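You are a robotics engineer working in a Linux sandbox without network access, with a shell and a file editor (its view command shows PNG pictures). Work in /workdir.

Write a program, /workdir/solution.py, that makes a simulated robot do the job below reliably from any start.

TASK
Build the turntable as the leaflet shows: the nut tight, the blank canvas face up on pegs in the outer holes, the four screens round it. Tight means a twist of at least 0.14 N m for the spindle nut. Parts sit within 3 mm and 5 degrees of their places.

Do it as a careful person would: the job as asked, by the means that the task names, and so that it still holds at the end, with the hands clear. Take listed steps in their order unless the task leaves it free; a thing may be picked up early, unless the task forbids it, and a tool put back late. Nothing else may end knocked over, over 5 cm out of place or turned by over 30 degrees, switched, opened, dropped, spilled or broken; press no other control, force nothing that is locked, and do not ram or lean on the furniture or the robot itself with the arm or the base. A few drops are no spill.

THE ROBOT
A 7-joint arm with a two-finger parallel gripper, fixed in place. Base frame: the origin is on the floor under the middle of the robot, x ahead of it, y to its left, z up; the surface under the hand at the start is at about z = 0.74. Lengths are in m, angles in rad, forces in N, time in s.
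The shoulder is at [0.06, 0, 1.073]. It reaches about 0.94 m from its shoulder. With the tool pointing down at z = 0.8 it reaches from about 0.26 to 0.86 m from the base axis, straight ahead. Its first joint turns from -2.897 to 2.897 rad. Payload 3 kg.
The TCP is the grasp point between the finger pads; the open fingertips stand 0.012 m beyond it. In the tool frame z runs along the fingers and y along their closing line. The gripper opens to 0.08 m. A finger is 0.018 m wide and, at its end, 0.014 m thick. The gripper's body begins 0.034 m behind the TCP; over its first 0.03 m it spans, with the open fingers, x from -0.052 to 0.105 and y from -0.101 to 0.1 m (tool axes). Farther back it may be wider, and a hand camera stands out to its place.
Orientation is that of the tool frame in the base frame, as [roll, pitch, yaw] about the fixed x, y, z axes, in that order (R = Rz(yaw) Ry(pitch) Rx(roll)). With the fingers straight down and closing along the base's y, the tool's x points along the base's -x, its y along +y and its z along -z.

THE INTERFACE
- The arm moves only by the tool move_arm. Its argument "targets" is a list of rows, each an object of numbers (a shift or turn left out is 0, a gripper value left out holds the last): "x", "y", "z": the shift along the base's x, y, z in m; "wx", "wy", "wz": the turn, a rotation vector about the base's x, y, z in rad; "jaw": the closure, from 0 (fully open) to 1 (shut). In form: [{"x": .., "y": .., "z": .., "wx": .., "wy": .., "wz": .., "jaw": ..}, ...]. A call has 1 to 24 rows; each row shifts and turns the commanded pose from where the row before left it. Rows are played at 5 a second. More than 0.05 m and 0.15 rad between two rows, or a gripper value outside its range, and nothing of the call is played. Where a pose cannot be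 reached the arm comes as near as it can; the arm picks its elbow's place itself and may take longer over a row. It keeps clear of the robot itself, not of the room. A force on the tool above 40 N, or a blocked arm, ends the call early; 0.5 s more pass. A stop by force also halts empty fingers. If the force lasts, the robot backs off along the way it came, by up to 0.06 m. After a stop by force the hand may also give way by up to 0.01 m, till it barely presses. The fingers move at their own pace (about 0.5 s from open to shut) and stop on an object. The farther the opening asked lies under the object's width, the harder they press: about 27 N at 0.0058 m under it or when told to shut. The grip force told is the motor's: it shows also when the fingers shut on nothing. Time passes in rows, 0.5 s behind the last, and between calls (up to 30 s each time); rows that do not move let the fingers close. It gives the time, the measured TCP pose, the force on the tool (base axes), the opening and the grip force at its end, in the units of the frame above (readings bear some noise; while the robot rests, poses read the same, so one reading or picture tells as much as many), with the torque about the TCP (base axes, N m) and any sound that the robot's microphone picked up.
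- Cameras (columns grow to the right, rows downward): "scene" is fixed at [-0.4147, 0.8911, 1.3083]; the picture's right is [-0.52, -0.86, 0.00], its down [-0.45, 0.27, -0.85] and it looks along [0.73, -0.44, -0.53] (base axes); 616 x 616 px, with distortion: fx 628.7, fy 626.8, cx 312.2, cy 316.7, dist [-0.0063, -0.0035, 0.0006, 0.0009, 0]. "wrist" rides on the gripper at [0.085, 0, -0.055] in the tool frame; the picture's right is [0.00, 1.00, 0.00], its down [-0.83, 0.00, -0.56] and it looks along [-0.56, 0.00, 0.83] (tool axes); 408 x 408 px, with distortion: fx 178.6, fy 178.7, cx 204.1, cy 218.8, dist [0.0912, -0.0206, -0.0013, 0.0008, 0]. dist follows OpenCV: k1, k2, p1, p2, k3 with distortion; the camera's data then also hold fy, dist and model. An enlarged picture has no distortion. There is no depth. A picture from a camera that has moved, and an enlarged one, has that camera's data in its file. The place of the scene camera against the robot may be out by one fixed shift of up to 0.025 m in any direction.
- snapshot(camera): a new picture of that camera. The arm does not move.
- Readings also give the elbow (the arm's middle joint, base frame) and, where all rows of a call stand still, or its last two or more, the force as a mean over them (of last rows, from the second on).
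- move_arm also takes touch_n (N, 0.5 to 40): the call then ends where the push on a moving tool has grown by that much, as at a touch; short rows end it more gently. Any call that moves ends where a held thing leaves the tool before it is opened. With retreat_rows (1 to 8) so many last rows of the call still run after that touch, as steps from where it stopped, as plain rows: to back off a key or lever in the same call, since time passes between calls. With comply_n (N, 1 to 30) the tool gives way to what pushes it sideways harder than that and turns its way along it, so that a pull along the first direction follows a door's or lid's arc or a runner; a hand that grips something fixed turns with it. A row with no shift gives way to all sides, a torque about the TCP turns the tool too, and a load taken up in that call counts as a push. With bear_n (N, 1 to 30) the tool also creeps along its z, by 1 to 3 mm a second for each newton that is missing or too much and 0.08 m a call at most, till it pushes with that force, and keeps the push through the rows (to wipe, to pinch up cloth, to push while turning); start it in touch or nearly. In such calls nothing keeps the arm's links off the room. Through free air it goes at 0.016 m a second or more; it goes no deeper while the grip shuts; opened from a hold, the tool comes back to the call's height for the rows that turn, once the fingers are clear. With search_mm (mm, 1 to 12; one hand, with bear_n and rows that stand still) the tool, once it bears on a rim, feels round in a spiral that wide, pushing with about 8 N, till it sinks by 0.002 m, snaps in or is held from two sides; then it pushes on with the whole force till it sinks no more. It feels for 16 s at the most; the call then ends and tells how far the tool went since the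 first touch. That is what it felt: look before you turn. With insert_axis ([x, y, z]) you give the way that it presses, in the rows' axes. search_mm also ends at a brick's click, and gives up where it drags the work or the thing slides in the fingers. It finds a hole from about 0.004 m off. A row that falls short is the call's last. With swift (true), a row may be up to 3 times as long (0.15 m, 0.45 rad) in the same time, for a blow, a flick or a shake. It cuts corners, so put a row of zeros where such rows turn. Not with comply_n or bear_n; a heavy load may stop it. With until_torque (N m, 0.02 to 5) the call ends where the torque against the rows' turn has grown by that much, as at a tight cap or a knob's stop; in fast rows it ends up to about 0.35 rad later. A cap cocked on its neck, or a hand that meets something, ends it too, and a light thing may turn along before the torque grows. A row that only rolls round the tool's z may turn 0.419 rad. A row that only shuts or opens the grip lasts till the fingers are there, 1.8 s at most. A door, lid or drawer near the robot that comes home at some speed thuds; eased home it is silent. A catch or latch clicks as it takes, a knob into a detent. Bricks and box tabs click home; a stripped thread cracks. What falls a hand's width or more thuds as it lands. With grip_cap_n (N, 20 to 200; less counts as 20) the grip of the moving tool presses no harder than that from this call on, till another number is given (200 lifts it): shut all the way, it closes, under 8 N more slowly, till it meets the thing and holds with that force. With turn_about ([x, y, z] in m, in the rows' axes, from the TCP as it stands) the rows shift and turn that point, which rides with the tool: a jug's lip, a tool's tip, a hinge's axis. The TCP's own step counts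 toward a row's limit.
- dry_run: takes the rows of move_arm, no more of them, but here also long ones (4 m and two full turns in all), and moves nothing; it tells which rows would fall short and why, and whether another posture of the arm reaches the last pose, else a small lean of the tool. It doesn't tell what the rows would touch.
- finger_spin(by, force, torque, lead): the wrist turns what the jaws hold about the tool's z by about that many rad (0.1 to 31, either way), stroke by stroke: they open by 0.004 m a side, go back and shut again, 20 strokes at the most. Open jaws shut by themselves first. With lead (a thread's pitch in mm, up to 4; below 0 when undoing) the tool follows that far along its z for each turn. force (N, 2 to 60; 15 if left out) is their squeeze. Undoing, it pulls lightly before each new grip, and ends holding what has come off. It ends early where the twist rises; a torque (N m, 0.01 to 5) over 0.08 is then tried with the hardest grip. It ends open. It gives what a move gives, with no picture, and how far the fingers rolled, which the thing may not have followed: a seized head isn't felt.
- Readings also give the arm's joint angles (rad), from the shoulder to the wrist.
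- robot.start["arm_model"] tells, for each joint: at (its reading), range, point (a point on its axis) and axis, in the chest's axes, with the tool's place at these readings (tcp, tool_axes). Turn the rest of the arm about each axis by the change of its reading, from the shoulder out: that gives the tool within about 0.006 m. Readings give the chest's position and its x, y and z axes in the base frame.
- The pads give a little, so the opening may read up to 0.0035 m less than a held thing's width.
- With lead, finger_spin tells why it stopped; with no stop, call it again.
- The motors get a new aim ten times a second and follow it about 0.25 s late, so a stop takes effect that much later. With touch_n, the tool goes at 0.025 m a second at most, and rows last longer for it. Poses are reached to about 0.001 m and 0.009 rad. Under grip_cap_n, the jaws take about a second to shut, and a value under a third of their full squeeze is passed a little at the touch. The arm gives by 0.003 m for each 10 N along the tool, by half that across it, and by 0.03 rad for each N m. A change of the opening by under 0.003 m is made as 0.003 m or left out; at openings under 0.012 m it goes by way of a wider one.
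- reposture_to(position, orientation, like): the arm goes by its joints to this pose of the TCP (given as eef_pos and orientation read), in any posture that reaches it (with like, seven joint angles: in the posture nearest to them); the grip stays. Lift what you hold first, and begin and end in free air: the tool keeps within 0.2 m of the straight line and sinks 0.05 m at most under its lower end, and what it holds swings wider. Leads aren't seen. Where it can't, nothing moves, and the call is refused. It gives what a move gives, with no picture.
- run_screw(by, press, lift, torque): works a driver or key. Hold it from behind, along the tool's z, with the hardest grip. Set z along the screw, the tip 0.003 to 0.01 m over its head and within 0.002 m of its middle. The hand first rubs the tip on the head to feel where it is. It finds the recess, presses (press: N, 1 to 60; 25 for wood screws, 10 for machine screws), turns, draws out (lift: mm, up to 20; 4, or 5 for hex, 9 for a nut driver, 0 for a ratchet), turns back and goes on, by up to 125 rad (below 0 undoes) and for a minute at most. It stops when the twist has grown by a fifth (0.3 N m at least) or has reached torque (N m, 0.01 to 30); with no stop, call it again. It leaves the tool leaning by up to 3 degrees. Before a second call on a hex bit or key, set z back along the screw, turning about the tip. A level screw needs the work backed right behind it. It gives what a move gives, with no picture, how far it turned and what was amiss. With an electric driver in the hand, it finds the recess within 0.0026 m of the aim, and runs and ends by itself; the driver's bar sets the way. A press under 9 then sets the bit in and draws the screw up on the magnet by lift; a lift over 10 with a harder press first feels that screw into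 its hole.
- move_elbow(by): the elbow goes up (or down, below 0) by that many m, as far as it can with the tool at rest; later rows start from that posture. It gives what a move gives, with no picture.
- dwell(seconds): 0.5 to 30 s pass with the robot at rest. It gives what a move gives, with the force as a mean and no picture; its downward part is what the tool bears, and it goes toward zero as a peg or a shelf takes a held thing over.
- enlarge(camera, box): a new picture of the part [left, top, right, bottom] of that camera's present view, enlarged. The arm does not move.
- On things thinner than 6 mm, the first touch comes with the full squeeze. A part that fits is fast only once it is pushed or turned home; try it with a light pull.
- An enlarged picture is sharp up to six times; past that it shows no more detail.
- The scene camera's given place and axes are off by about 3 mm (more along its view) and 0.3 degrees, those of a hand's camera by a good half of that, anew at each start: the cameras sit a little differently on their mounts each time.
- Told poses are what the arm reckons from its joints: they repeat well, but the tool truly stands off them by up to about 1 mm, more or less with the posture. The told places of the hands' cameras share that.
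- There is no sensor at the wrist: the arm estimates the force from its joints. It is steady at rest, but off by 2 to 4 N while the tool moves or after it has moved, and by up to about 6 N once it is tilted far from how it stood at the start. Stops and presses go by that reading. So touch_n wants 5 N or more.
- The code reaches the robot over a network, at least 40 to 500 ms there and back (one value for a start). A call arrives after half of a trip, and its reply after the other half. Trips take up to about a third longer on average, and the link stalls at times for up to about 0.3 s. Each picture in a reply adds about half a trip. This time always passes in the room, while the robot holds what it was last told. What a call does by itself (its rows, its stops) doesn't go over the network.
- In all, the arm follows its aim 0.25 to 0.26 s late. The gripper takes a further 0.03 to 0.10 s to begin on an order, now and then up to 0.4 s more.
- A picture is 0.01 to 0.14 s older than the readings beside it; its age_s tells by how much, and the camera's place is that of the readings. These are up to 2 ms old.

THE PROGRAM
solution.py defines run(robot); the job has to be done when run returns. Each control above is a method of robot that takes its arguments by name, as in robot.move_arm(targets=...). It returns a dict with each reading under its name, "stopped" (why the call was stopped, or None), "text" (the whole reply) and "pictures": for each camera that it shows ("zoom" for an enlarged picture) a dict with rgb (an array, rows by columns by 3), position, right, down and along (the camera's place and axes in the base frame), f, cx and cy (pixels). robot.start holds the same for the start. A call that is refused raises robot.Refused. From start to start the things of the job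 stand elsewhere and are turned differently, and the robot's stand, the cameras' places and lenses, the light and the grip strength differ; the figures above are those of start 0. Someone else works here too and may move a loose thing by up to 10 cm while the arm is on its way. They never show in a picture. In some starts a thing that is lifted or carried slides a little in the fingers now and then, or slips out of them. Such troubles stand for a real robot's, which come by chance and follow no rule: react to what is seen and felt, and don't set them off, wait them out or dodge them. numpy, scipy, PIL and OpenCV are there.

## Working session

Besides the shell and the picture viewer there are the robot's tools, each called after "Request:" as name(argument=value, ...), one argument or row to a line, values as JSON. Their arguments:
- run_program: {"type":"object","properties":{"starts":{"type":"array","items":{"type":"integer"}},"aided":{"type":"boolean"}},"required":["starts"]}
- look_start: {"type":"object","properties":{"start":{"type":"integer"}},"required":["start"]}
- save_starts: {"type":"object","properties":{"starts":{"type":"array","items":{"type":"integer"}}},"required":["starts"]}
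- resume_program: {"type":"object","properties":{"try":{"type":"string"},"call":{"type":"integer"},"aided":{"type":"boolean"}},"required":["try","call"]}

Start 0 reads:
time_s: 0.0
eef_pos: [0.4059, 0.2651, 1.0274]
orientation: [-3.14, 0.0, 3.141]
force: [0.0, 0.0, 0.0]
torque: [0.0, 0.0, 0.0]
width: 0.0799
finger_force: 0.1
joint angles: [0.651, -0.281, 0.003, 2.498, 0.0, 0.927, 0.654]
elbow: [0.0529, -0.005, 1.3992]
chest position: [0.0, 0.0, 1.0732]
chest axes: [[1.0, 0.0, 0.0], [0.0, 1.0, 0.0], [0.0, 0.0, 1.0]]
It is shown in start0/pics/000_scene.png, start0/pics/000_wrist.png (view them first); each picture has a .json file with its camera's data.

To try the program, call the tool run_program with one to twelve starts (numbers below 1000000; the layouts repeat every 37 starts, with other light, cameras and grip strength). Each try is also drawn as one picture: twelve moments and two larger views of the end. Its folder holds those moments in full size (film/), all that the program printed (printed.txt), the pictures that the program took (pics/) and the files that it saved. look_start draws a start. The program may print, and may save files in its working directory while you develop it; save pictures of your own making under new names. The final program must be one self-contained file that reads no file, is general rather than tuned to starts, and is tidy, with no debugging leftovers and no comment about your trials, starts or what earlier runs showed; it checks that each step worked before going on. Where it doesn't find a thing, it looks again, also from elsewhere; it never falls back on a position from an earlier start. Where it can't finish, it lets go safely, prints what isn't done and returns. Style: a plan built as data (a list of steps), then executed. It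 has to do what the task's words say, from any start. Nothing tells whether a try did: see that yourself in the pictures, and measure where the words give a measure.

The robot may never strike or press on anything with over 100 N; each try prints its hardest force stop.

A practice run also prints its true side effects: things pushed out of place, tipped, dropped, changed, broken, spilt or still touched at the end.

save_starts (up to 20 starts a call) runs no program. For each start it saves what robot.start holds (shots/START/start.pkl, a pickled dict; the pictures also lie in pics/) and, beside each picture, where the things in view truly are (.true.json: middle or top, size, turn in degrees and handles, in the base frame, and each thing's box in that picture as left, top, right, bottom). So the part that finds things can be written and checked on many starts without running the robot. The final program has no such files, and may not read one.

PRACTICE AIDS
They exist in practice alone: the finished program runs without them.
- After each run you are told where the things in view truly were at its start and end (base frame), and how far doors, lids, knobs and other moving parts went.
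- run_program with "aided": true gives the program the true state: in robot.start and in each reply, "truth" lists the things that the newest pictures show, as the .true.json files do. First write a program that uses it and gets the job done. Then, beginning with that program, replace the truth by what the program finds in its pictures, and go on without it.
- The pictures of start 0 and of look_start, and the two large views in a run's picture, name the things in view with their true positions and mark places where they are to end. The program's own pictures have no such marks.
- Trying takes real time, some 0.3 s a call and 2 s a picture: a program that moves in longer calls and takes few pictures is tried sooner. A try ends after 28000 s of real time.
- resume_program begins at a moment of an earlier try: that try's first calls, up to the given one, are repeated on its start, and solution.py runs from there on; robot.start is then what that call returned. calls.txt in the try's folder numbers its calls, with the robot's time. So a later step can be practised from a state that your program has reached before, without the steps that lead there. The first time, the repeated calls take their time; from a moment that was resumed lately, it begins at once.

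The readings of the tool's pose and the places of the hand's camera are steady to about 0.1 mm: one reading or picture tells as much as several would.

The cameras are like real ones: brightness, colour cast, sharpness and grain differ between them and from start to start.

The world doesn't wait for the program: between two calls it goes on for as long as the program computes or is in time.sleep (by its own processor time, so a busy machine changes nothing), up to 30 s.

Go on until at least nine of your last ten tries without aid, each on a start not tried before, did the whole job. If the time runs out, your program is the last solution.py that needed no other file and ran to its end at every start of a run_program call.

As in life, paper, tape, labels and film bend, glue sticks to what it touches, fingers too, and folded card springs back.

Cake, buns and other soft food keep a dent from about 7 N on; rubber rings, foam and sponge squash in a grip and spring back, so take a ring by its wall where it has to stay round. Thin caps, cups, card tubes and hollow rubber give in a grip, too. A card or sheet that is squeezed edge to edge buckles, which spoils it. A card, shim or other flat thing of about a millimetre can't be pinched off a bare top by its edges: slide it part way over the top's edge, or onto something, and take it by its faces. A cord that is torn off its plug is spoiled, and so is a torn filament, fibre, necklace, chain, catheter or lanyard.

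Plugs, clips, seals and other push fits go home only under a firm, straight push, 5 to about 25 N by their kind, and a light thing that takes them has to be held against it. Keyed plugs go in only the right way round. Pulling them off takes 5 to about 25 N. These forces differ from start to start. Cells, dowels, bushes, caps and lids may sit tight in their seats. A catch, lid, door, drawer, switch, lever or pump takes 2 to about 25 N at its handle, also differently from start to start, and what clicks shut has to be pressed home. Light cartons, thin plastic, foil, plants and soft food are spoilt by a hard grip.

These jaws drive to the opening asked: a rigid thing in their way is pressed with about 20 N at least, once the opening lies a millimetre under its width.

```bash
cd /workdir; ls -laR . | head -50; cat start0/pics/*.json; nproc; python3 -c "import numpy, scipy, cv2, PIL, sys; print(sys.version, numpy.__version__, scipy.__version__, cv2.__version__)"
```

```text
.:
total 16
drwxr-xr-x  4 agent agent 4096 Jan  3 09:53 .
drwxr-xr-x 22 root  root  4096 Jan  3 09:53 ..
drwxr-xr-x  2 agent agent 4096 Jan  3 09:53 pics
drwxr-xr-x  3 agent agent 4096 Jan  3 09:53 start0

./pics:
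total 8
drwxr-xr-x 2 agent agent 4096 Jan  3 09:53 .
drwxr-xr-x 4 agent agent 4096 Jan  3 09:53 ..

./start0:
total 12
drwxr-xr-x 3 agent agent 4096 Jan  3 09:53 .
drwxr-xr-x 4 agent agent 4096 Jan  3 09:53 ..
drwxr-xr-x 2 agent agent 4096 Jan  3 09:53 pics

./start0/pics:
total 776
drwxr-xr-x 2 agent agent   4096 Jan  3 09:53 .
drwxr-xr-x 3 agent agent   4096 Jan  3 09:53 ..
-rw-r--r-- 1 agent agent    278 Jan  1  1970 000_scene.json
-rw-r--r-- 1 agent agent 553244 Jan  1  1970 000_scene.png
-rw-r--r-- 1 agent agent    275 Jan  1  1970 000_wrist.json
-rw-r--r-- 1 agent agent 220558 Jan  1  1970 000_wrist.png
{"position": [-0.4147, 0.8911, 1.3083], "right": [-0.5175, -0.8557, 0.0], "down": [-0.4514, 0.273, -0.8495], "along": [0.7269, -0.4396, -0.5276], "f": 628.7, "cx": 312.2, "cy": 316.7, "fy": 626.8, "dist": [-0.0063, -0.0035, 0.0006, 0.0009, 0], "model": "radial", "age_s": 0.043}{"position": [0.3213, 0.2657, 1.0816], "right": [0.0006, 1.0, -0.0007], "down": [0.8264, -0.0002, 0.5629], "along": [0.5629, -0.001, -0.8265], "f": 178.6, "cx": 204.1, "cy": 218.8, "fy": 178.7, "dist": [0.0912, -0.0206, -0.0013, 0.0008, 0], "model": "radial", "age_s": 0.018}2
3.13.15 (main, Aug  5 2026, 12:25:43) [GCC 15.3.0] 2.3.5 1.16.1 4.12.0
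```

View /workdir/start0/pics/000_scene.png

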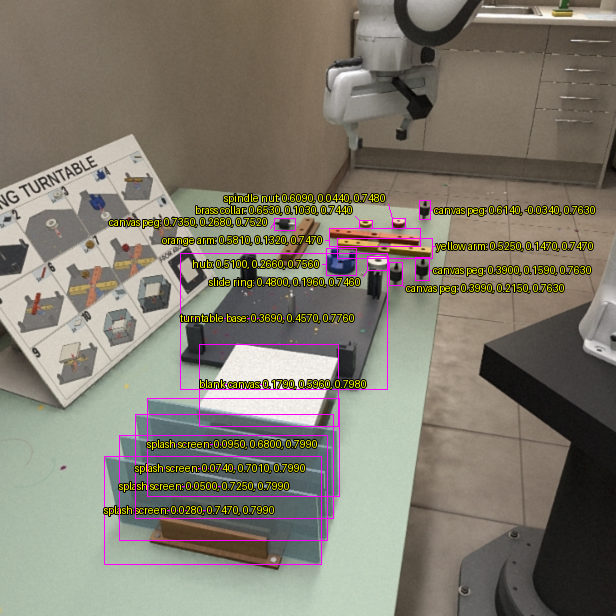

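View /workdir/start0/pics/000_wrist.png

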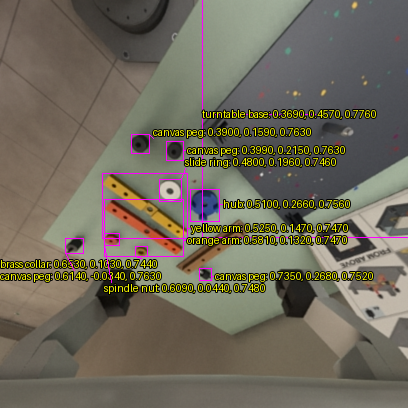

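Request:
save_starts(
  starts=[0,1,2,3,4,5,6,7,8,9,10,11,12,13,14,15,16,17,18,19],
)

```text
shots/0: start.pkl, pics/000_scene.true.json, pics/000_wrist.true.json
shots/1: start.pkl, pics/000_scene.true.json, pics/000_wrist.true.json
shots/2: start.pkl, pics/000_scene.true.json, pics/000_wrist.true.json
shots/3: start.pkl, pics/000_scene.true.json, pics/000_wrist.true.json
shots/4: start.pkl, pics/000_scene.true.json, pics/000_wrist.true.json
shots/5: start.pkl, pics/000_scene.true.json, pics/000_wrist.true.json
shots/6: start.pkl, pics/000_scene.true.json, pics/000_wrist.true.json
shots/7: start.pkl, pics/000_scene.true.json, pics/000_wrist.true.json
shots/8: start.pkl, pics/000_scene.true.json, pics/000_wrist.true.json
shots/9: start.pkl, pics/000_scene.true.json, pics/000_wrist.true.json
shots/10: start.pkl, pics/000_scene.true.json, pics/000_wrist.true.json
shots/11: start.pkl, pics/000_scene.true.json, pics/000_wrist.true.json
shots/12: start.pkl, pics/000_scene.true.json, pics/000_wrist.true.json
shots/13: start.pkl, pics/000_scene.true.json, pics/000_wrist.true.json
shots/14: start.pkl, pics/000_scene.true.json, pics/000_wrist.true.json
shots/15: start.pkl, pics/000_scene.true.json, pics/000_wrist.true.json
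shots/16: start.pkl, pics/000_scene.true.json, pics/000_wrist.true.json
shots/17: start.pkl, pics/000_scene.true.json, pics/000_wrist.true.json
shots/18: start.pkl, pics/000_scene.true.json, pics/000_wrist.true.json
shots/19: start.pkl, pics/000_scene.true.json, pics/000_wrist.true.json
```

Request:
look_start(
  start=1,
)

```text
time_s: 0.0
eef_pos: [0.3858, 0.2547, 1.0342]
orientation: [-3.141, 0.0, -3.142]
force: [0.0, 0.0, 0.0]
torque: [0.0, 0.0, 0.0]
width: 0.08
finger_force: 0.1
joint angles: [0.654, -0.361, 0.009, 2.555, 0.003, 0.948, 0.66]
elbow: [0.0319, -0.0209, 1.3978]
chest position: [0.0002, 0.0001, 1.0729]
chest axes: [[1.0, 0.0, 0.0], [0.0, 1.0, 0.0], [0.0, 0.0, 1.0]]
pictures: runs/002_start1/pics/000_scene.png, runs/002_start1/pics/000_wrist.png
```

```bash
cd /workdir; ls -R shots/0 runs; cat shots/0/pics/000_scene.true.json; echo; cat shots/0/pics/000_wrist.true.json; python3 -c "
import pickle
s=pickle.load(open('shots/0/start.pkl','rb'))
for k,v in s.items():
    if k=='pictures':
        for c,p in v.items():
            print(c,{a:(b if a!='rgb' else b.shape) for a,b in p.items()})
    else: print(k,v)
"
```

```text
runs:
002_start1

runs/002_start1:
pics

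runs/002_start1/pics:
000_scene.json
000_scene.png
000_wrist.json
000_wrist.png

shots/0:
pics
start.pkl

shots/0/pics:
000_scene.json
000_scene.png
000_scene.true.json
000_wrist.json
000_wrist.png
000_wrist.true.json
{"time_s": 0.0, "things": [{"name": "turntable base", "centre": [0.369, 0.457, 0.776], "size": [0.28, 0.28, 0.072], "yaw": -46.0, "tilt": 0, "foot_top_z": [0.74, 0.812], "box": [180, 253, 387, 389]}, {"name": "slide ring", "centre": [0.48, 0.196, 0.746], "size": [0.042, 0.042, 0.012], "yaw": -50.0, "tilt": 0, "foot_top_z": [0.74, 0.752], "box": [367, 256, 388, 270]}, {"name": "hub", "centre": [0.51, 0.266, 0.756], "size": [0.058, 0.058, 0.032], "yaw": -142.0, "tilt": 0, "foot_top_z": [0.74, 0.772], "box": [326, 248, 356, 275]}, {"name": "yellow arm", "centre": [0.525, 0.147, 0.747], "size": [0.194, 0.024, 0.014], "yaw": 45.0, "tilt": 0, "foot_top_z": [0.74, 0.754], "box": [337, 238, 432, 258]}, {"name": "orange arm", "centre": [0.581, 0.132, 0.747], "size": [0.194, 0.024, 0.014], "yaw": 45.0, "tilt": 0, "foot_top_z": [0.74, 0.754], "box": [329, 228, 420, 246]}, {"name": "brass collar", "centre": [0.653, 0.103, 0.744], "size": [0.028, 0.028, 0.009], "yaw": -114.0, "tilt": 0, "foot_top_z": [0.74, 0.749], "box": [359, 220, 372, 228]}, {"name": "canvas peg", "centre": [0.399, 0.215, 0.763], "size": [0.024, 0.024, 0.047], "yaw": -146.0, "tilt": 0, "foot_top_z": [0.74, 0.787], "box": [389, 262, 402, 285]}, {"name": "canvas peg", "centre": [0.39, 0.159, 0.763], "size": [0.024, 0.024, 0.047], "yaw": 123.0, "tilt": 0, "foot_top_z": [0.74, 0.787], "box": [415, 257, 429, 280]}, {"name": "canvas peg", "centre": [0.735, 0.268, 0.752], "size": [0.024, 0.024, 0.047], "yaw": 136.0, "tilt": 90, "foot_top_z": [0.738, 0.766], "box": [274, 218, 295, 230]}, {"name": "canvas peg",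 "centre": [0.614, -0.034, 0.763], "size": [0.024, 0.024, 0.047], "yaw": -145.0, "tilt": 0, "foot_top_z": [0.74, 0.787], "box": [419, 200, 430, 219]}, {"name": "blank canvas", "centre": [0.179, 0.596, 0.798], "size": [0.15, 0.15, 0.017], "yaw": -45.0, "tilt": 0, "foot_top_z": [0.79, 0.807], "box": [199, 344, 338, 426]}, {"name": "splash screen", "centre": [0.028, 0.747, 0.799], "size": [0.232, 0.003, 0.105], "yaw": 45.0, "tilt": 1, "foot_top_z": [0.746, 0.851], "box": [104, 456, 321, 564]}, {"name": "splash screen", "centre": [0.05, 0.725, 0.799], "size": [0.232, 0.003, 0.105], "yaw": 45.0, "tilt": 1, "foot_top_z": [0.746, 0.851], "box": [119, 435, 327, 540]}, {"name": "splash screen", "centre": [0.074, 0.701, 0.799], "size": [0.232, 0.003, 0.105], "yaw": 45.0, "tilt": 1, "foot_top_z": [0.746, 0.851], "box": [135, 414, 333, 518]}, {"name": "splash screen", "centre": [0.095, 0.68, 0.799], "size": [0.232, 0.003, 0.105], "yaw": 45.0, "tilt": 1, "foot_top_z": [0.746, 0.851], "box": [147, 398, 339, 496]}, {"name": "spindle nut", "centre": [0.609, 0.044, 0.748], "size": [0.03, 0.03, 0.015], "yaw": 77.0, "tilt": 0, "foot_top_z": [0.74, 0.755], "box": [392, 218, 405, 228]}]}
{"time_s": 0.0, "things": [{"name": "turntable base", "centre": [0.369, 0.457, 0.776], "size": [0.28, 0.28, 0.072], "yaw": -46.0, "tilt": 0, "foot_top_z": [0.74, 0.812], "box": [202, -5, 428, 237]}, {"name": "slide ring", "centre": [0.48, 0.196, 0.746], "size": [0.042, 0.042, 0.012], "yaw": -50.0, "tilt": 0, "foot_top_z": [0.74, 0.752], "box": [159, 179, 181, 201]}, {"name": "hub", "centre": [0.51, 0.266, 0.756], "size": [0.058, 0.058, 0.032], "yaw": -142.0, "tilt": 0, "foot_top_z": [0.74, 0.772], "box": [190, 189, 219, 221]}, {"name": "yellow arm", "centre": [0.525, 0.147, 0.747], "size": [0.194, 0.024, 0.014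], "yaw": 45.0, "tilt": 0, "foot_top_z": [0.74, 0.754], "box": [102, 173, 187, 238]}, {"name": "orange arm", "centre": [0.581, 0.132, 0.747], "size": [0.194, 0.024, 0.014], "yaw": 45.0, "tilt": 0, "foot_top_z": [0.74, 0.754], "box": [104, 199, 183, 256]}, {"name": "brass collar", "centre": [0.653, 0.103, 0.744], "size": [0.028, 0.028, 0.009], "yaw": -114.0, "tilt": 0, "foot_top_z": [0.74, 0.749], "box": [135, 246, 147, 256]}, {"name": "canvas peg", "centre": [0.399, 0.215, 0.763], "size": [0.024, 0.024, 0.047], "yaw": -146.0, "tilt": 0, "foot_top_z": [0.74, 0.787], "box": [166, 141, 183, 160]}, {"name": "canvas peg", "centre": [0.39, 0.159, 0.763], "size": [0.024, 0.024, 0.047], "yaw": 123.0, "tilt": 0, "foot_top_z": [0.74, 0.787], "box": [131, 134, 149, 153]}, {"name": "canvas peg", "centre": [0.735, 0.268, 0.752], "size": [0.024, 0.024, 0.047], "yaw": 136.0, "tilt": 90, "foot_top_z": [0.738, 0.766], "box": [199, 268, 211, 280]}, {"name": "canvas peg", "centre": [0.614, -0.034, 0.763], "size": [0.024, 0.024, 0.047], "yaw": -145.0, "tilt": 0, "foot_top_z": [0.74, 0.787], "box": [65, 238, 83, 253]}, {"name": "blank canvas", "centre": [0.179, 0.596, 0.798], "size": [0.15, 0.15, 0.017], "yaw": -45.0, "tilt": 0, "foot_top_z": [0.79, 0.807]}, {"name": "splash screen", "centre": [0.028, 0.747, 0.799], "size": [0.232, 0.003, 0.105], "yaw": 45.0, "tilt": 1, "foot_top_z": [0.746, 0.851]}, {"name": "splash screen", "centre": [0.05, 0.725, 0.799], "size": [0.232, 0.003, 0.105], "yaw": 45.0, "tilt": 1, "foot_top_z": [0.746, 0.851]}, {"name": "splash screen", "centre": [0.074, 0.701, 0.799], "size": [0.232, 0.003, 0.105], "yaw": 45.0, "tilt": 1, "foot_top_z": [0.746, 0.851]}, {"name": "splash screen", "centre": [0.095, 0.68, 0.799], "size": [0.232, 0.003, 0.105], "yaw": 45.0, "tilt":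 1, "foot_top_z": [0.746, 0.851]}, {"name": "spindle nut", "centre": [0.609, 0.044, 0.748], "size": [0.03, 0.03, 0.015], "yaw": 77.0, "tilt": 0, "foot_top_z": [0.74, 0.755], "box": [104, 233, 119, 245]}]}stopped None
text time_s: 0.0
eef_pos: [0.4059, 0.2651, 1.0274]
orientation: [-3.14, 0.0, 3.141]
force: [0.0, 0.0, 0.0]
torque: [0.0, 0.0, 0.0]
width: 0.0799
finger_force: 0.1
joint angles: [0.651, -0.281, 0.003, 2.498, 0.0, 0.927, 0.654]
elbow: [0.0529, -0.005, 1.3992]
chest position: [0.0, 0.0, 1.0732]
chest axes: [[1.0, 0.0, 0.0], [0.0, 1.0, 0.0], [0.0, 0.0, 1.0]]
time_s 0.0
eef_pos [0.4059, 0.2651, 1.0274]
orientation [-3.14, 0.0, 3.141]
force [0.0, 0.0, 0.0]
torque [0.0, 0.0, 0.0]
width 0.0799
finger_force 0.1
joint angles [0.651, -0.281, 0.003, 2.498, 0.0, 0.927, 0.654]
elbow [0.0529, -0.005, 1.3992]
chest position [0.0, 0.0, 1.0732]
chest axes [[1.0, 0.0, 0.0], [0.0, 1.0, 0.0], [0.0, 0.0, 1.0]]
scene {'position': array([-0.4147,  0.8911,  1.3083]), 'right': array([-0.5175, -0.8557,  0.    ]), 'down': array([-0.4514,  0.273 , -0.8495]), 'along': array([ 0.7269, -0.4396, -0.5276]), 'f': 628.7, 'cx': 312.2, 'cy': 316.7, 'fy': 626.8, 'dist': array([-0.0063, -0.0035,  0.0006,  0.0009,  0.    ]), 'model': 'radial', 'age_s': 0.043, 'rgb': (616, 616, 3)}
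wrist {'position': array([0.3213, 0.2657, 1.0816]), 'right': array([ 6.e-04,  1.e+00, -7.e-04]), 'down': array([ 8.264e-01, -2.000e-04,  5.629e-01]), 'along': array([ 0.5629, -0.001 , -0.8265]), 'f': 178.6, 'cx': 204.1, 'cy': 218.8, 'fy': 178.7, 'dist': array([ 0.0912, -0.0206, -0.0013,  0.0008,  0.    ]), 'model': 'radial', 'age_s': 0.018, 'rgb': (408, 408, 3)}
arm_model {'at': [0.65118, -0.28152, 0.00279, 2.49722, -0.0007, 0.92625, 0.65397], 'range': [[-2.86234, 2.86234], [-1.72788, 1.72788], [-2.86234, 2.86234], [0.10472, 3.03687], [-2.86234, 2.86234], [-0.57596, 3.12414], [-3.64774, 2.07694]], 'point': [[0.06, 0.0, 0.0], [0.06, 0.0, 0.0], [-0.0098, -0.0532, 0.3036], [0.0531, -0.005, 0.3265], [0.3361, 0.2118, 0.1616], [0.3361, 0.2118, 0.1616], [0.4059, 0.2652, 0.0545]], 'axis': [[0.0, 0.0, 1.0], [-0.6061, 0.7954, 0.0], [-0.2209, -0.1684, 0.9606], [-0.6083, 0.7937, -0.0008], [0.6346, 0.4858, -0.6012], [-0.6087, 0.7934, -0.0013], [0.0005, -0.0013, -1.0]], 'slides': [False, False, False, False, False, False, False], 'tcp': [0.406, 0.2651, -0.0455], 'tool_axes': [[-1.0, -0.0004, -0.0005], [-0.0004, 1.0, -0.0013], [0.0005, -0.0013, -1.0]]}
```

View /workdir/runs/002_start1/pics/000_scene.png

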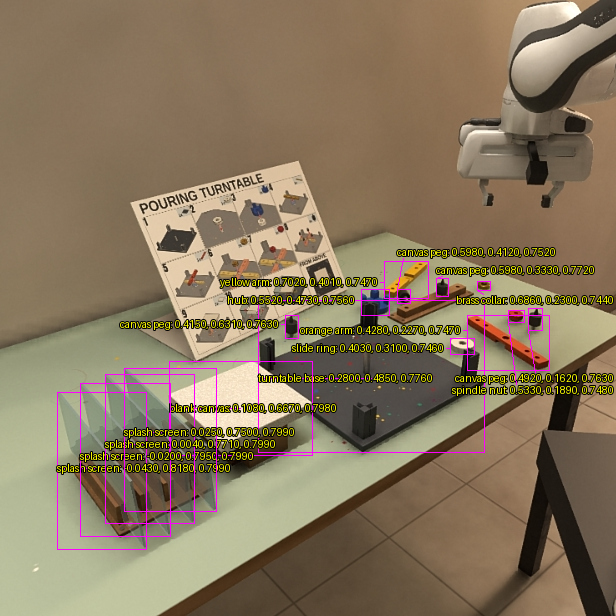

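Request:
save_starts(
  starts=[20,21,22,23,24,25,26,27,28,29,30,31,32,33,34,35,36],
)

```text
shots/20: start.pkl, pics/000_scene.true.json, pics/000_wrist.true.json
shots/21: start.pkl, pics/000_scene.true.json, pics/000_wrist.true.json
shots/22: start.pkl, pics/000_scene.true.json, pics/000_wrist.true.json
shots/23: start.pkl, pics/000_scene.true.json, pics/000_wrist.true.json
shots/24: start.pkl, pics/000_scene.true.json, pics/000_wrist.true.json
shots/25: start.pkl, pics/000_scene.true.json, pics/000_wrist.true.json
shots/26: start.pkl, pics/000_scene.true.json, pics/000_wrist.true.json
shots/27: start.pkl, pics/000_scene.true.json, pics/000_wrist.true.json
shots/28: start.pkl, pics/000_scene.true.json, pics/000_wrist.true.json
shots/29: start.pkl, pics/000_scene.true.json, pics/000_wrist.true.json
shots/30: start.pkl, pics/000_scene.true.json, pics/000_wrist.true.json
shots/31: start.pkl, pics/000_scene.true.json, pics/000_wrist.true.json
shots/32: start.pkl, pics/000_scene.true.json, pics/000_wrist.true.json
shots/33: start.pkl, pics/000_scene.true.json, pics/000_wrist.true.json
shots/34: start.pkl, pics/000_scene.true.json, pics/000_wrist.true.json
shots/35: start.pkl, pics/000_scene.true.json, pics/000_wrist.true.json
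shots/36: start.pkl, pics/000_scene.true.json, pics/000_wrist.true.json
```

```bash
cd /workdir; mkdir -p dev; cat > dev/tab.py <<'E'
import json,pickle,numpy as np
for s in range(37):
    st=pickle.load(open(f'shots/{s}/start.pkl','rb'))
    t=json.load(open(f'shots/{s}/pics/000_scene.true.json'))['things']
    print('---',s,st['eef_pos'],st['orientation'],'cam',st['pictures']['scene']['position'],st['pictures']['scene']['f'],st['pictures']['wrist']['f'], st['chest position'])
    for x in t: print('   ',x['name'],x['centre'],x['size'],x['yaw'],x['tilt'],x['foot_top_z'])
E
python3 dev/tab.py > dev/tab.txt; head -150 dev/tab.txt; grep -e '---' dev/tab.txt
python3 -c "
from PIL import Image
for k in range(0,37,9):
    W=Image.new('RGB',(616*3,616*3))
    for i in range(9):
        if k+i<37: W.paste(Image.open(f'shots/{k+i}/pics/000_scene.png'),((i%3)*616,(i//3)*616))
    W.save(f'dev/sheet{k}.png')
"
```

```text
--- 0 [0.4059, 0.2651, 1.0274] [-3.14, 0.0, 3.141] cam [-0.4147  0.8911  1.3083] 628.7 178.6 [0.0, 0.0, 1.0732]
    turntable base [0.369, 0.457, 0.776] [0.28, 0.28, 0.072] -46.0 0 [0.74, 0.812]
    slide ring [0.48, 0.196, 0.746] [0.042, 0.042, 0.012] -50.0 0 [0.74, 0.752]
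    hub [0.51, 0.266, 0.756] [0.058, 0.058, 0.032] -142.0 0 [0.74, 0.772]
    yellow arm [0.525, 0.147, 0.747] [0.194, 0.024, 0.014] 45.0 0 [0.74, 0.754]
    orange arm [0.581, 0.132, 0.747] [0.194, 0.024, 0.014] 45.0 0 [0.74, 0.754]
    brass collar [0.653, 0.103, 0.744] [0.028, 0.028, 0.009] -114.0 0 [0.74, 0.749]
    canvas peg [0.399, 0.215, 0.763] [0.024, 0.024, 0.047] -146.0 0 [0.74, 0.787]
    canvas peg [0.39, 0.159, 0.763] [0.024, 0.024, 0.047] 123.0 0 [0.74, 0.787]
    canvas peg [0.735, 0.268, 0.752] [0.024, 0.024, 0.047] 136.0 90 [0.738, 0.766]
    canvas peg [0.614, -0.034, 0.763] [0.024, 0.024, 0.047] -145.0 0 [0.74, 0.787]
    blank canvas [0.179, 0.596, 0.798] [0.15, 0.15, 0.017] -45.0 0 [0.79, 0.807]
    splash screen [0.028, 0.747, 0.799] [0.232, 0.003, 0.105] 45.0 1 [0.746, 0.851]
    splash screen [0.05, 0.725, 0.799] [0.232, 0.003, 0.105] 45.0 1 [0.746, 0.851]
    splash screen [0.074, 0.701, 0.799] [0.232, 0.003, 0.105] 45.0 1 [0.746, 0.851]
    splash screen [0.095, 0.68, 0.799] [0.232, 0.003, 0.105] 45.0 1 [0.746, 0.851]
    spindle nut [0.609, 0.044, 0.748] [0.03, 0.03, 0.015] 77.0 0 [0.74, 0.755]
--- 1 [0.3858, 0.2547, 1.0342] [-3.141, 0.0, -3.142] cam [-0.6387  0.4852  1.3177] 629.1 178.6 [0.0002, 0.0001, 1.0729]
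    turntable base [0.28, 0.485, 0.776] [0.28, 0.28, 0.072] -45.0 0 [0.74, 0.812]
    slide ring [0.403, 0.31, 0.746] [0.042, 0.042, 0.012] 32.0 0 [0.74, 0.752]
    hub [0.552, 0.473, 0.756] [0.058, 0.058, 0.032] -133.0 0 [0.74, 0.772]
    yellow arm [0.702, 0.401, 0.747] [0.194, 0.024, 0.014] 155.0 0 [0.74, 0.754]
    orange arm [0.428, 0.227, 0.747] [0.194, 0.024, 0.014] 32.0 0 [0.74, 0.754]
    brass collar [0.686, 0.23, 0.744] [0.028, 0.028, 0.009] -163.0 0 [0.74, 0.749]
    canvas peg [0.415, 0.631, 0.763] [0.024, 0.024, 0.047] 156.0 0 [0.74, 0.787]
    canvas peg [0.598, 0.412, 0.752] [0.024, 0.024, 0.047] 104.0 90 [0.736, 0.768]
    canvas peg [0.598, 0.333, 0.772] [0.024, 0.024, 0.047] -45.0 0 [0.749, 0.796]
    canvas peg [0.492, 0.162, 0.763] [0.024, 0.024, 0.047] -62.0 0 [0.74, 0.787]
    blank canvas [0.108, 0.667, 0.798] [0.15, 0.15, 0.017] -45.0 0 [0.79, 0.807]
    splash screen [-0.043, 0.818, 0.799] [0.232, 0.003, 0.105] 45.0 1 [0.746, 0.851]
    splash screen [-0.02, 0.795, 0.799] [0.232, 0.003, 0.105] 45.0 1 [0.746, 0.851]
    splash screen [0.004, 0.771, 0.799] [0.232, 0.003, 0.105] 45.0 1 [0.746, 0.851]
    splash screen [0.025, 0.75, 0.799] [0.232, 0.003, 0.105] 45.0 1 [0.746, 0.851]
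    spindle nut [0.533, 0.189, 0.748] [0.03, 0.03, 0.015] -122.0 0 [0.74, 0.755]
--- 2 [0.3906, -0.0419, 1.077] [3.14, 0.0, -3.141] cam [-0.8338  0.3689  1.3599] 793.4 178.6 [-0.0, -0.0001, 1.0729]
    turntable base [0.458, 0.461, 0.776] [0.28, 0.28, 0.072] -46.0 0 [0.74, 0.812]
    slide ring [0.516, 0.245, 0.746] [0.042, 0.042, 0.012] 52.0 0 [0.74, 0.752]
    hub [0.887, 0.174, 0.756] [0.058, 0.058, 0.032] 130.0 0 [0.74, 0.772]
    yellow arm [0.655, 0.222, 0.747] [0.194, 0.024, 0.014] 37.0 0 [0.74, 0.754]
    orange arm [0.677, 0.161, 0.747] [0.194, 0.024, 0.014] 45.0 0 [0.74, 0.754]
    brass collar [0.704, 0.069, 0.744] [0.028, 0.028, 0.009] 163.0 0 [0.74, 0.749]
    canvas peg [0.595, 0.257, 0.763] [0.024, 0.024, 0.047] -134.0 0 [0.74, 0.787]
    canvas peg [0.736, 0.336, 0.772] [0.024, 0.024, 0.047] -45.0 0 [0.749, 0.796]
    canvas peg [0.774, 0.298, 0.772] [0.024, 0.024, 0.047] -45.0 0 [0.749, 0.796]
    canvas peg [0.734, 0.133, 0.763] [0.024, 0.024, 0.047] 70.0 0 [0.74, 0.787]
    blank canvas [0.285, 0.631, 0.798] [0.15, 0.15, 0.017] -45.0 0 [0.79, 0.807]
    splash screen [0.134, 0.783, 0.799] [0.232, 0.003, 0.105] 45.0 1 [0.746, 0.851]
    splash screen [0.156, 0.76, 0.799] [0.232, 0.003, 0.105] 45.0 1 [0.746, 0.851]
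    splash screen [0.18, 0.736, 0.799] [0.232, 0.003, 0.105] 45.0 1 [0.746, 0.851]
    splash screen [0.202, 0.715, 0.799] [0.232, 0.003, 0.105] 45.0 1 [0.746, 0.851]
    spindle nut [0.75, 0.041, 0.748] [0.03, 0.03, 0.015] 29.0 0 [0.74, 0.755]
--- 3 [0.3687, 0.4215, 1.0231] [3.142, 0.0, -3.142] cam [-0.5446  0.8226  1.133 ] 643.8 178.6 [-0.0, 0.0, 1.073]
    turntable base [0.343, 0.47, 0.776] [0.28, 0.28, 0.072] -42.0 0 [0.74, 0.812]
    slide ring [0.467, 0.301, 0.746] [0.042, 0.042, 0.012] -106.0 0 [0.74, 0.752]
    hub [0.543, 0.163, 0.756] [0.058, 0.058, 0.032] 49.0 0 [0.74, 0.772]
    yellow arm [0.622, 0.143, 0.747] [0.194, 0.024, 0.014] 42.0 0 [0.74, 0.754]
    orange arm [0.426, 0.136, 0.747] [0.194, 0.024, 0.014] 132.0 0 [0.74, 0.754]
    brass collar [0.641, 0.039, 0.744] [0.028, 0.028, 0.009] -16.0 0 [0.74, 0.749]
    canvas peg [0.469, 0.276, 0.763] [0.024, 0.024, 0.047] 29.0 0 [0.74, 0.787]
    canvas peg [0.595, 0.336, 0.772] [0.024, 0.024, 0.047] -45.0 0 [0.749, 0.796]
    canvas peg [0.689, 0.345, 0.752] [0.024, 0.024, 0.047] -43.0 90 [0.736, 0.768]
    canvas peg [0.694, 0.371, 0.763] [0.024, 0.024, 0.047] -76.0 0 [0.74, 0.787]
    blank canvas [0.144, 0.631, 0.798] [0.15, 0.15, 0.017] -45.0 0 [0.79, 0.807]
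    splash screen [-0.008, 0.783, 0.799] [0.232, 0.003, 0.105] 45.0 1 [0.746, 0.851]
    splash screen [0.015, 0.76, 0.799] [0.232, 0.003, 0.105] 45.0 1 [0.746, 0.851]
    splash screen [0.039, 0.736, 0.799] [0.232, 0.003, 0.105] 45.0 1 [0.746, 0.851]
    splash screen [0.06, 0.715, 0.799] [0.232, 0.003, 0.105] 45.0 1 [0.746, 0.851]
    spindle nut [0.805, 0.265, 0.748] [0.03, 0.03, 0.015] -147.0 0 [0.74, 0.755]
--- 4 [0.4314, -0.2207, 1.0134] [3.14, -0.002, -3.141] cam [0.067  1.2689 1.1788] 836.4 178.6 [0.0001, 0.0, 1.0732]
    turntable base [0.632, 0.078, 0.776] [0.28, 0.28, 0.072] -178.0 0 [0.74, 0.812]
    slide ring [0.488, -0.119, 0.746] [0.042, 0.042, 0.012] 9.0 0 [0.74, 0.752]
    hub [0.563, -0.121, 0.756] [0.058, 0.058, 0.032] -101.0 0 [0.74, 0.772]
    yellow arm [0.516, -0.191, 0.747] [0.194, 0.024, 0.014] 4.0 0 [0.74, 0.754]
    orange arm [0.514, -0.342, 0.747] [0.194, 0.024, 0.014] -100.0 0 [0.74, 0.754]
    brass collar [0.794, -0.357, 0.744] [0.028, 0.028, 0.009] -172.0 0 [0.74, 0.749]
    canvas peg [0.776, -0.17, 0.763] [0.024, 0.024, 0.047] 166.0 0 [0.74, 0.787]
    canvas peg [0.641, -0.124, 0.763] [0.024, 0.024, 0.047] 125.0 0 [0.74, 0.787]
    canvas peg [0.708, -0.237, 0.772] [0.024, 0.024, 0.047] -90.0 0 [0.749, 0.796]
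    canvas peg [0.587, -0.309, 0.763] [0.024, 0.024, 0.047] 106.0 0 [0.74, 0.787]
    blank canvas [0.598, 0.345, 0.798] [0.15, 0.15, 0.017] -90.0 0 [0.79, 0.807]
    splash screen [0.598, 0.559, 0.799] [0.232, 0.003, 0.105] 0.0 1 [0.746, 0.851]
    splash screen [0.598, 0.527, 0.799] [0.232, 0.003, 0.105] 0.0 1 [0.746, 0.851]
    splash screen [0.598, 0.493, 0.799] [0.232, 0.003, 0.105] 0.0 1 [0.746, 0.851]
    splash screen [0.598, 0.463, 0.799] [0.232, 0.003, 0.105] 0.0 1 [0.746, 0.851]
    spindle nut [0.596, -0.39, 0.748] [0.03, 0.03, 0.015] 152.0 0 [0.74, 0.755]
--- 5 [0.4034, 0.1587, 1.0678] [-3.141, 0.0, 3.141] cam [-0.6597  0.5     1.0897] 627.8 178.6 [-0.0001, -0.0001, 1.0729]
    turntable base [0.356, 0.426, 0.776] [0.28, 0.28, 0.072] -45.0 0 [0.74, 0.812]
    slide ring [0.565, 0.195, 0.746] [0.042, 0.042, 0.012] -70.0 0 [0.74, 0.752]
    hub [0.482, 0.254, 0.756] [0.058, 0.058, 0.032] 135.0 0 [0.74, 0.772]
    yellow arm [0.797, 0.236, 0.747] [0.194, 0.024, 0.014] 105.0 0 [0.74, 0.754]
    orange arm [0.596, 0.137, 0.747] [0.194, 0.024, 0.014] 47.0 0 [0.74, 0.754]
    brass collar [0.524, 0.137, 0.744] [0.028, 0.028, 0.009] 149.0 0 [0.74, 0.749]
    canvas peg [0.451, 0.589, 0.763] [0.024, 0.024, 0.047] -69.0 0 [0.74, 0.787]
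    canvas peg [0.669, 0.366, 0.752] [0.024, 0.024, 0.047] -51.0 90 [0.736, 0.768]
    canvas peg [0.386, 0.17, 0.763] [0.024, 0.024, 0.047] -59.0 0 [0.74, 0.787]
    canvas peg [0.654, -0.003, 0.763] [0.024, 0.024, 0.047] 3.0 0 [0.74, 0.787]
    blank canvas [0.179, 0.596, 0.798] [0.15, 0.15, 0.017] -45.0 0 [0.79, 0.807]
    splash screen [0.028, 0.747, 0.799] [0.232, 0.003, 0.105] 45.0 1 [0.746, 0.851]
    splash screen [0.05, 0.725, 0.799] [0.232, 0.003, 0.105] 45.0 1 [0.746, 0.851]
    splash screen [0.074, 0.701, 0.799] [0.232, 0.003, 0.105] 45.0 1 [0.746, 0.851]
    splash screen [0.095, 0.68, 0.799] [0.232, 0.003, 0.105] 45.0 1 [0.746, 0.851]
    spindle nut [0.65, 0.095, 0.748] [0.03, 0.03, 0.015] 74.0 0 [0.74, 0.755]
--- 6 [0.4299, 0.2978, 1.016] [-3.142, 0.0, 3.14] cam [-0.8185  0.643   1.1316] 742.5 178.6 [-0.0, -0.0001, 1.0732]
    turntable base [0.384, 0.401, 0.776] [0.28, 0.28, 0.072] -45.0 0 [0.74, 0.812]
    slide ring [0.596, 0.456, 0.746] [0.042, 0.042, 0.012] 56.0 0 [0.74, 0.752]
    hub [0.717, 0.016, 0.756] [0.058, 0.058, 0.032] -9.0 0 [0.74, 0.772]
    yellow arm [0.754, 0.405, 0.747] [0.194, 0.024, 0.014] 108.0 0 [0.74, 0.754]
    orange arm [0.655, 0.151, 0.747] [0.194, 0.024, 0.014] -129.0 0 [0.74, 0.754]
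    brass collar [0.52, 0.147, 0.744] [0.028, 0.028, 0.009] -78.0 0 [0.74, 0.749]
    canvas peg [0.583, 0.26, 0.763] [0.024, 0.024, 0.047] -99.0 0 [0.74, 0.787]
    canvas peg [0.612, 0.316, 0.763] [0.024, 0.024, 0.047] 23.0 0 [0.74, 0.787]
    canvas peg [0.739, 0.262, 0.772] [0.024, 0.024, 0.047] -45.0 0 [0.749, 0.796]
    canvas peg [0.713, 0.131, 0.763] [0.024, 0.024, 0.047] 112.0 0 [0.74, 0.787]
    blank canvas [0.25, 0.596, 0.798] [0.15, 0.15, 0.017] -45.0 0 [0.79, 0.807]
    splash screen [0.098, 0.747, 0.799] [0.232, 0.003, 0.105] 45.0 1 [0.746, 0.851]
    splash screen [0.121, 0.725, 0.799] [0.232, 0.003, 0.105] 45.0 1 [0.746, 0.851]
    splash screen [0.145, 0.701, 0.799] [0.232, 0.003, 0.105] 45.0 1 [0.746, 0.851]
    splash screen [0.166, 0.68, 0.799] [0.232, 0.003, 0.105] 45.0 1 [0.746, 0.851]
    spindle nut [0.804, 0.071, 0.748] [0.03, 0.03, 0.015] 142.0 0 [0.74, 0.755]
--- 7 [0.4304, 0.2243, 1.0123] [-3.141, 0.0, 3.142] cam [-0.8819  0.6466  1.3272] 789.8 178.6 [0.0002, -0.0001, 1.0731]
    turntable base [0.361, 0.401, 0.776] [0.28, 0.28, 0.072] -44.0 0 [0.74, 0.812]
    slide ring [0.513, 0.26, 0.746] [0.042, 0.042, 0.012] -145.0 0 [0.74, 0.752]
    hub [0.811, 0.342, 0.756] [0.058, 0.058, 0.032] -107.0 0 [0.74, 0.772]
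    yellow arm [0.543, 0.174, 0.747] [0.194, 0.024, 0.014] 42.0 0 [0.74, 0.754]
    orange arm [0.571, 0.126, 0.747] [0.194, 0.024, 0.014] 45.0 0 [0.74, 0.754]
    brass collar [0.737, 0.154, 0.744] [0.028, 0.028, 0.009] 122.0 0 [0.74, 0.749]
    canvas peg [0.622, 0.417, 0.763] [0.024, 0.024, 0.047] 10.0 0 [0.74, 0.787]
    canvas peg [0.728, 0.444, 0.763] [0.024, 0.024, 0.047] 28.0 0 [0.74, 0.787]
    canvas peg [0.561, 0.048, 0.763] [0.024, 0.024, 0.047] 26.0 0 [0.74, 0.787]
    canvas peg [0.612, 0.079, 0.763] [0.024, 0.024, 0.047] -95.0 0 [0.74, 0.787]
    blank canvas [0.179, 0.596, 0.798] [0.15, 0.15, 0.017] -45.0 0 [0.79, 0.807]
    splash screen [0.028, 0.747, 0.799] [0.232, 0.003, 0.105] 45.0 1 [0.746, 0.851]
    splash screen [0.05, 0.725, 0.799] [0.232, 0.003, 0.105] 45.0 1 [0.746, 0.851]
    splash screen [0.074, 0.701, 0.799] [0.232, 0.003, 0.105] 45.0 1 [0.746, 0.851]
    splash screen [0.095, 0.68, 0.799] [0.232, 0.003, 0.105] 45.0 1 [0.746, 0.851]
    spindle nut [0.646, 0.113, 0.748] [0.03, 0.03, 0.015] -131.0 0 [0.74, 0.755]
--- 8 [0.4582, 0.2516, 1.0655] [3.142, 0.0, -3.14] cam [-0.6408  0.6468  1.1776] 616.8 178.6 [-0.0001, -0.0, 1.073]
    turntable base [0.336, 0.42, 0.776] [0.28, 0.28, 0.072] -43.0 0 [0.74, 0.812]
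    slide ring [0.458, 0.266, 0.746] [0.042, 0.042, 0.012] 23.0 0 [0.74, 0.752]
    hub [0.408, 0.18, 0.756] [0.058, 0.058, 0.032] -17.0 0 [0.74, 0.772]
    yellow arm [0.598, 0.153, 0.747] [0.194, 0.024, 0.014] 57.0 0 [0.74, 0.754]
    orange arm [0.811, 0.243, 0.747] [0.194, 0.024, 0.014] 75.0 0 [0.74, 0.754]
    brass collar [0.533, 0.362, 0.744] [0.028, 0.028, 0.009] 66.0 0 [0.74, 0.749]
    canvas peg [0.626, 0.394, 0.763] [0.024, 0.024, 0.047] 62.0 0 [0.74, 0.787]
    canvas peg [0.711, 0.377, 0.763] [0.024, 0.024, 0.047] 113.0 0 [0.74, 0.787]
    canvas peg [0.697, 0.285, 0.763] [0.024, 0.024, 0.047] 36.0 0 [0.74, 0.787]
    canvas peg [0.572, 0.001, 0.763] [0.024, 0.024, 0.047] -149.0 0 [0.74, 0.787]
    blank canvas [0.179, 0.596, 0.798] [0.15, 0.15, 0.017] -45.0 0 [0.79, 0.807]
    splash screen [0.028, 0.747, 0.799] [0.232, 0.003, 0.105] 45.0 1 [0.746, 0.851]
    splash screen [0.05, 0.725, 0.799] [0.232, 0.003, 0.105] 45.0 1 [0.746, 0.851]
--- 0 [0.4059, 0.2651, 1.0274] [-3.14, 0.0, 3.141] cam [-0.4147  0.8911  1.3083] 628.7 178.6 [0.0, 0.0, 1.0732]
--- 1 [0.3858, 0.2547, 1.0342] [-3.141, 0.0, -3.142] cam [-0.6387  0.4852  1.3177] 629.1 178.6 [0.0002, 0.0001, 1.0729]
--- 2 [0.3906, -0.0419, 1.077] [3.14, 0.0, -3.141] cam [-0.8338  0.3689  1.3599] 793.4 178.6 [-0.0, -0.0001, 1.0729]
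--- 3 [0.3687, 0.4215, 1.0231] [3.142, 0.0, -3.142] cam [-0.5446  0.8226  1.133 ] 643.8 178.6 [-0.0, 0.0, 1.073]
--- 4 [0.4314, -0.2207, 1.0134] [3.14, -0.002, -3.141] cam [0.067  1.2689 1.1788] 836.4 178.6 [0.0001, 0.0, 1.0732]
--- 5 [0.4034, 0.1587, 1.0678] [-3.141, 0.0, 3.141] cam [-0.6597  0.5     1.0897] 627.8 178.6 [-0.0001, -0.0001, 1.0729]
--- 6 [0.4299, 0.2978, 1.016] [-3.142, 0.0, 3.14] cam [-0.8185  0.643   1.1316] 742.5 178.6 [-0.0, -0.0001, 1.0732]
--- 7 [0.4304, 0.2243, 1.0123] [-3.141, 0.0, 3.142] cam [-0.8819  0.6466  1.3272] 789.8 178.6 [0.0002, -0.0001, 1.0731]
--- 8 [0.4582, 0.2516, 1.0655] [3.142, 0.0, -3.14] cam [-0.6408  0.6468  1.1776] 616.8 178.6 [-0.0001, -0.0, 1.073]
--- 9 [0.4795, 0.0735, 1.057] [-3.142, 0.0, -3.141] cam [0.1751 1.058  1.2005] 679.5 178.6 [-0.0001, -0.0001, 1.0729]
--- 10 [0.2534, 0.4763, 0.9937] [-3.141, 0.0, -3.141] cam [-0.4086  0.9951  1.1911] 712.8 178.6 [-0.0, -0.0, 1.0729]
--- 11 [0.3762, 0.4146, 1.0184] [-3.141, 0.0, 3.141] cam [-0.6418  0.6436  1.1169] 621.6 178.6 [-0.0001, -0.0, 1.073]
--- 12 [0.455, 0.2105, 1.0506] [-3.14, 0.0, -3.14] cam [-0.5561  0.8368  1.152 ] 578.8 178.6 [0.0003, 0.0002, 1.073]
--- 13 [0.4868, -0.0842, 1.0781] [-3.141, 0.0, 3.142] cam [-0.92    0.6354  1.3724] 815.7 178.6 [0.0001, -0.0, 1.0728]
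--- 14 [0.3747, 0.3876, 1.0232] [-3.142, 0.0, 3.142] cam [-0.6622  0.7401  1.1436] 538.3 178.6 [0.0, -0.0001, 1.073]
--- 15 [0.3491, 0.337, 1.101] [-3.142, 0.0, 3.142] cam [ 0.6093 -0.3661  1.2472] 591.1 178.6 [-0.0001, -0.0, 1.0731]
--- 16 [0.526, -0.0341, 1.1008] [-3.141, 0.0, 3.142] cam [-0.6887  0.93    1.4385] 839.9 178.6 [-0.0001, -0.0001, 1.0731]
--- 17 [0.4106, 0.2585, 1.0313] [3.14, 0.0, 3.141] cam [ 0.7258 -0.8748  1.3163] 839.9 178.6 [0.0, 0.0001, 1.0728]
--- 18 [0.4362, 0.2131, 1.0305] [3.142, 0.0, -3.14] cam [-0.984   0.6368  1.1985] 743.2 178.6 [-0.0001, 0.0, 1.073]
--- 19 [0.224, 0.3016, 1.0261] [3.142, 0.0, 3.142] cam [-0.5059  0.8726  1.086 ] 665.2 178.6 [0.0, -0.0001, 1.073]
--- 20 [0.1628, 0.366, 1.006] [3.141, 0.0, -3.141] cam [ 0.6647 -0.4251  1.3038] 606.3 178.6 [0.0001, -0.0001, 1.0731]
--- 21 [0.1674, 0.3995, 1.076] [-3.141, 0.0, 3.142] cam [-0.5157  0.8267  1.1886] 565.2 178.6 [-0.0, 0.0001, 1.073]
--- 22 [0.3872, 0.2922, 1.0826] [3.141, 0.0, -3.141] cam [-0.5046  0.8114  1.1483] 744.4 178.6 [0.0002, 0.0001, 1.0729]
--- 23 [0.3621, 0.4271, 1.0356] [-3.142, 0.0, -3.142] cam [-0.0228 -0.94    1.435 ] 770.4 178.6 [0.0, 0.0, 1.0731]
--- 24 [0.2221, -0.3011, 1.0911] [-3.141, 0.0, -3.142] cam [0.141  0.8415 1.0931] 594.3 178.6 [-0.0001, 0.0, 1.073]
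--- 25 [0.4089, 0.302, 1.0607] [3.14, 0.002, -3.142] cam [-0.6173  0.3119  1.261 ] 528.8 178.6 [-0.0, -0.0001, 1.073]
--- 26 [0.2189, 0.3331, 1.0486] [3.142, 0.0, 3.14] cam [-0.4833  0.6974  1.1599] 558.5 178.6 [-0.0, -0.0001, 1.0729]
--- 27 [0.1988, 0.3944, 1.0041] [3.141, 0.0, -3.14] cam [ 0.7229 -0.5661  1.2854] 592.4 178.6 [-0.0, 0.0, 1.0732]
--- 28 [0.4464, 0.063, 1.0187] [-3.141, -0.002, 3.14] cam [-0.5379  0.5761  1.2368] 531.0 178.6 [-0.0, 0.0, 1.073]
--- 29 [0.3804, 0.4107, 1.0478] [3.141, 0.0, 3.142] cam [-0.5102  0.7901  1.3203] 642.1 178.6 [0.0001, 0.0, 1.073]
--- 30 [0.3151, 0.4621, 1.0916] [-3.14, -0.002, 3.141] cam [-0.6203  0.6087  1.0776] 536.3 178.6 [0.0001, 0.0001, 1.0729]
--- 31 [0.5317, -0.1128, 1.0413] [-3.141, 0.0, -3.141] cam [-0.0875 -0.7048  1.2654] 490.8 178.6 [0.0001, -0.0, 1.073]
--- 32 [0.5187, -0.0213, 1.0741] [3.141, 0.002, -3.14] cam [-0.9113  0.5762  1.1264] 818.9 178.6 [0.0001, 0.0, 1.0728]
--- 33 [0.0708, 0.4876, 1.0206] [3.142, 0.0, 3.142] cam [ 0.503  -0.4574  1.307 ] 650.9 178.6 [-0.0001, 0.0001, 1.0728]
--- 34 [0.3921, -0.0125, 1.0733] [3.141, 0.0, 3.141] cam [-0.6098  0.6931  1.1256] 563.6 178.6 [0.0, -0.0, 1.073]
--- 35 [0.1064, 0.489, 1.0507] [-3.142, 0.0, -3.141] cam [ 0.6964 -0.5577  1.1733] 630.0 178.6 [0.0001, 0.0, 1.073]
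--- 36 [0.2563, 0.3508, 1.0277] [-3.142, 0.0, -3.141] cam [-0.3788  1.0095  1.1154] 616.8 178.6 [-0.0002, -0.0001, 1.0731]
```

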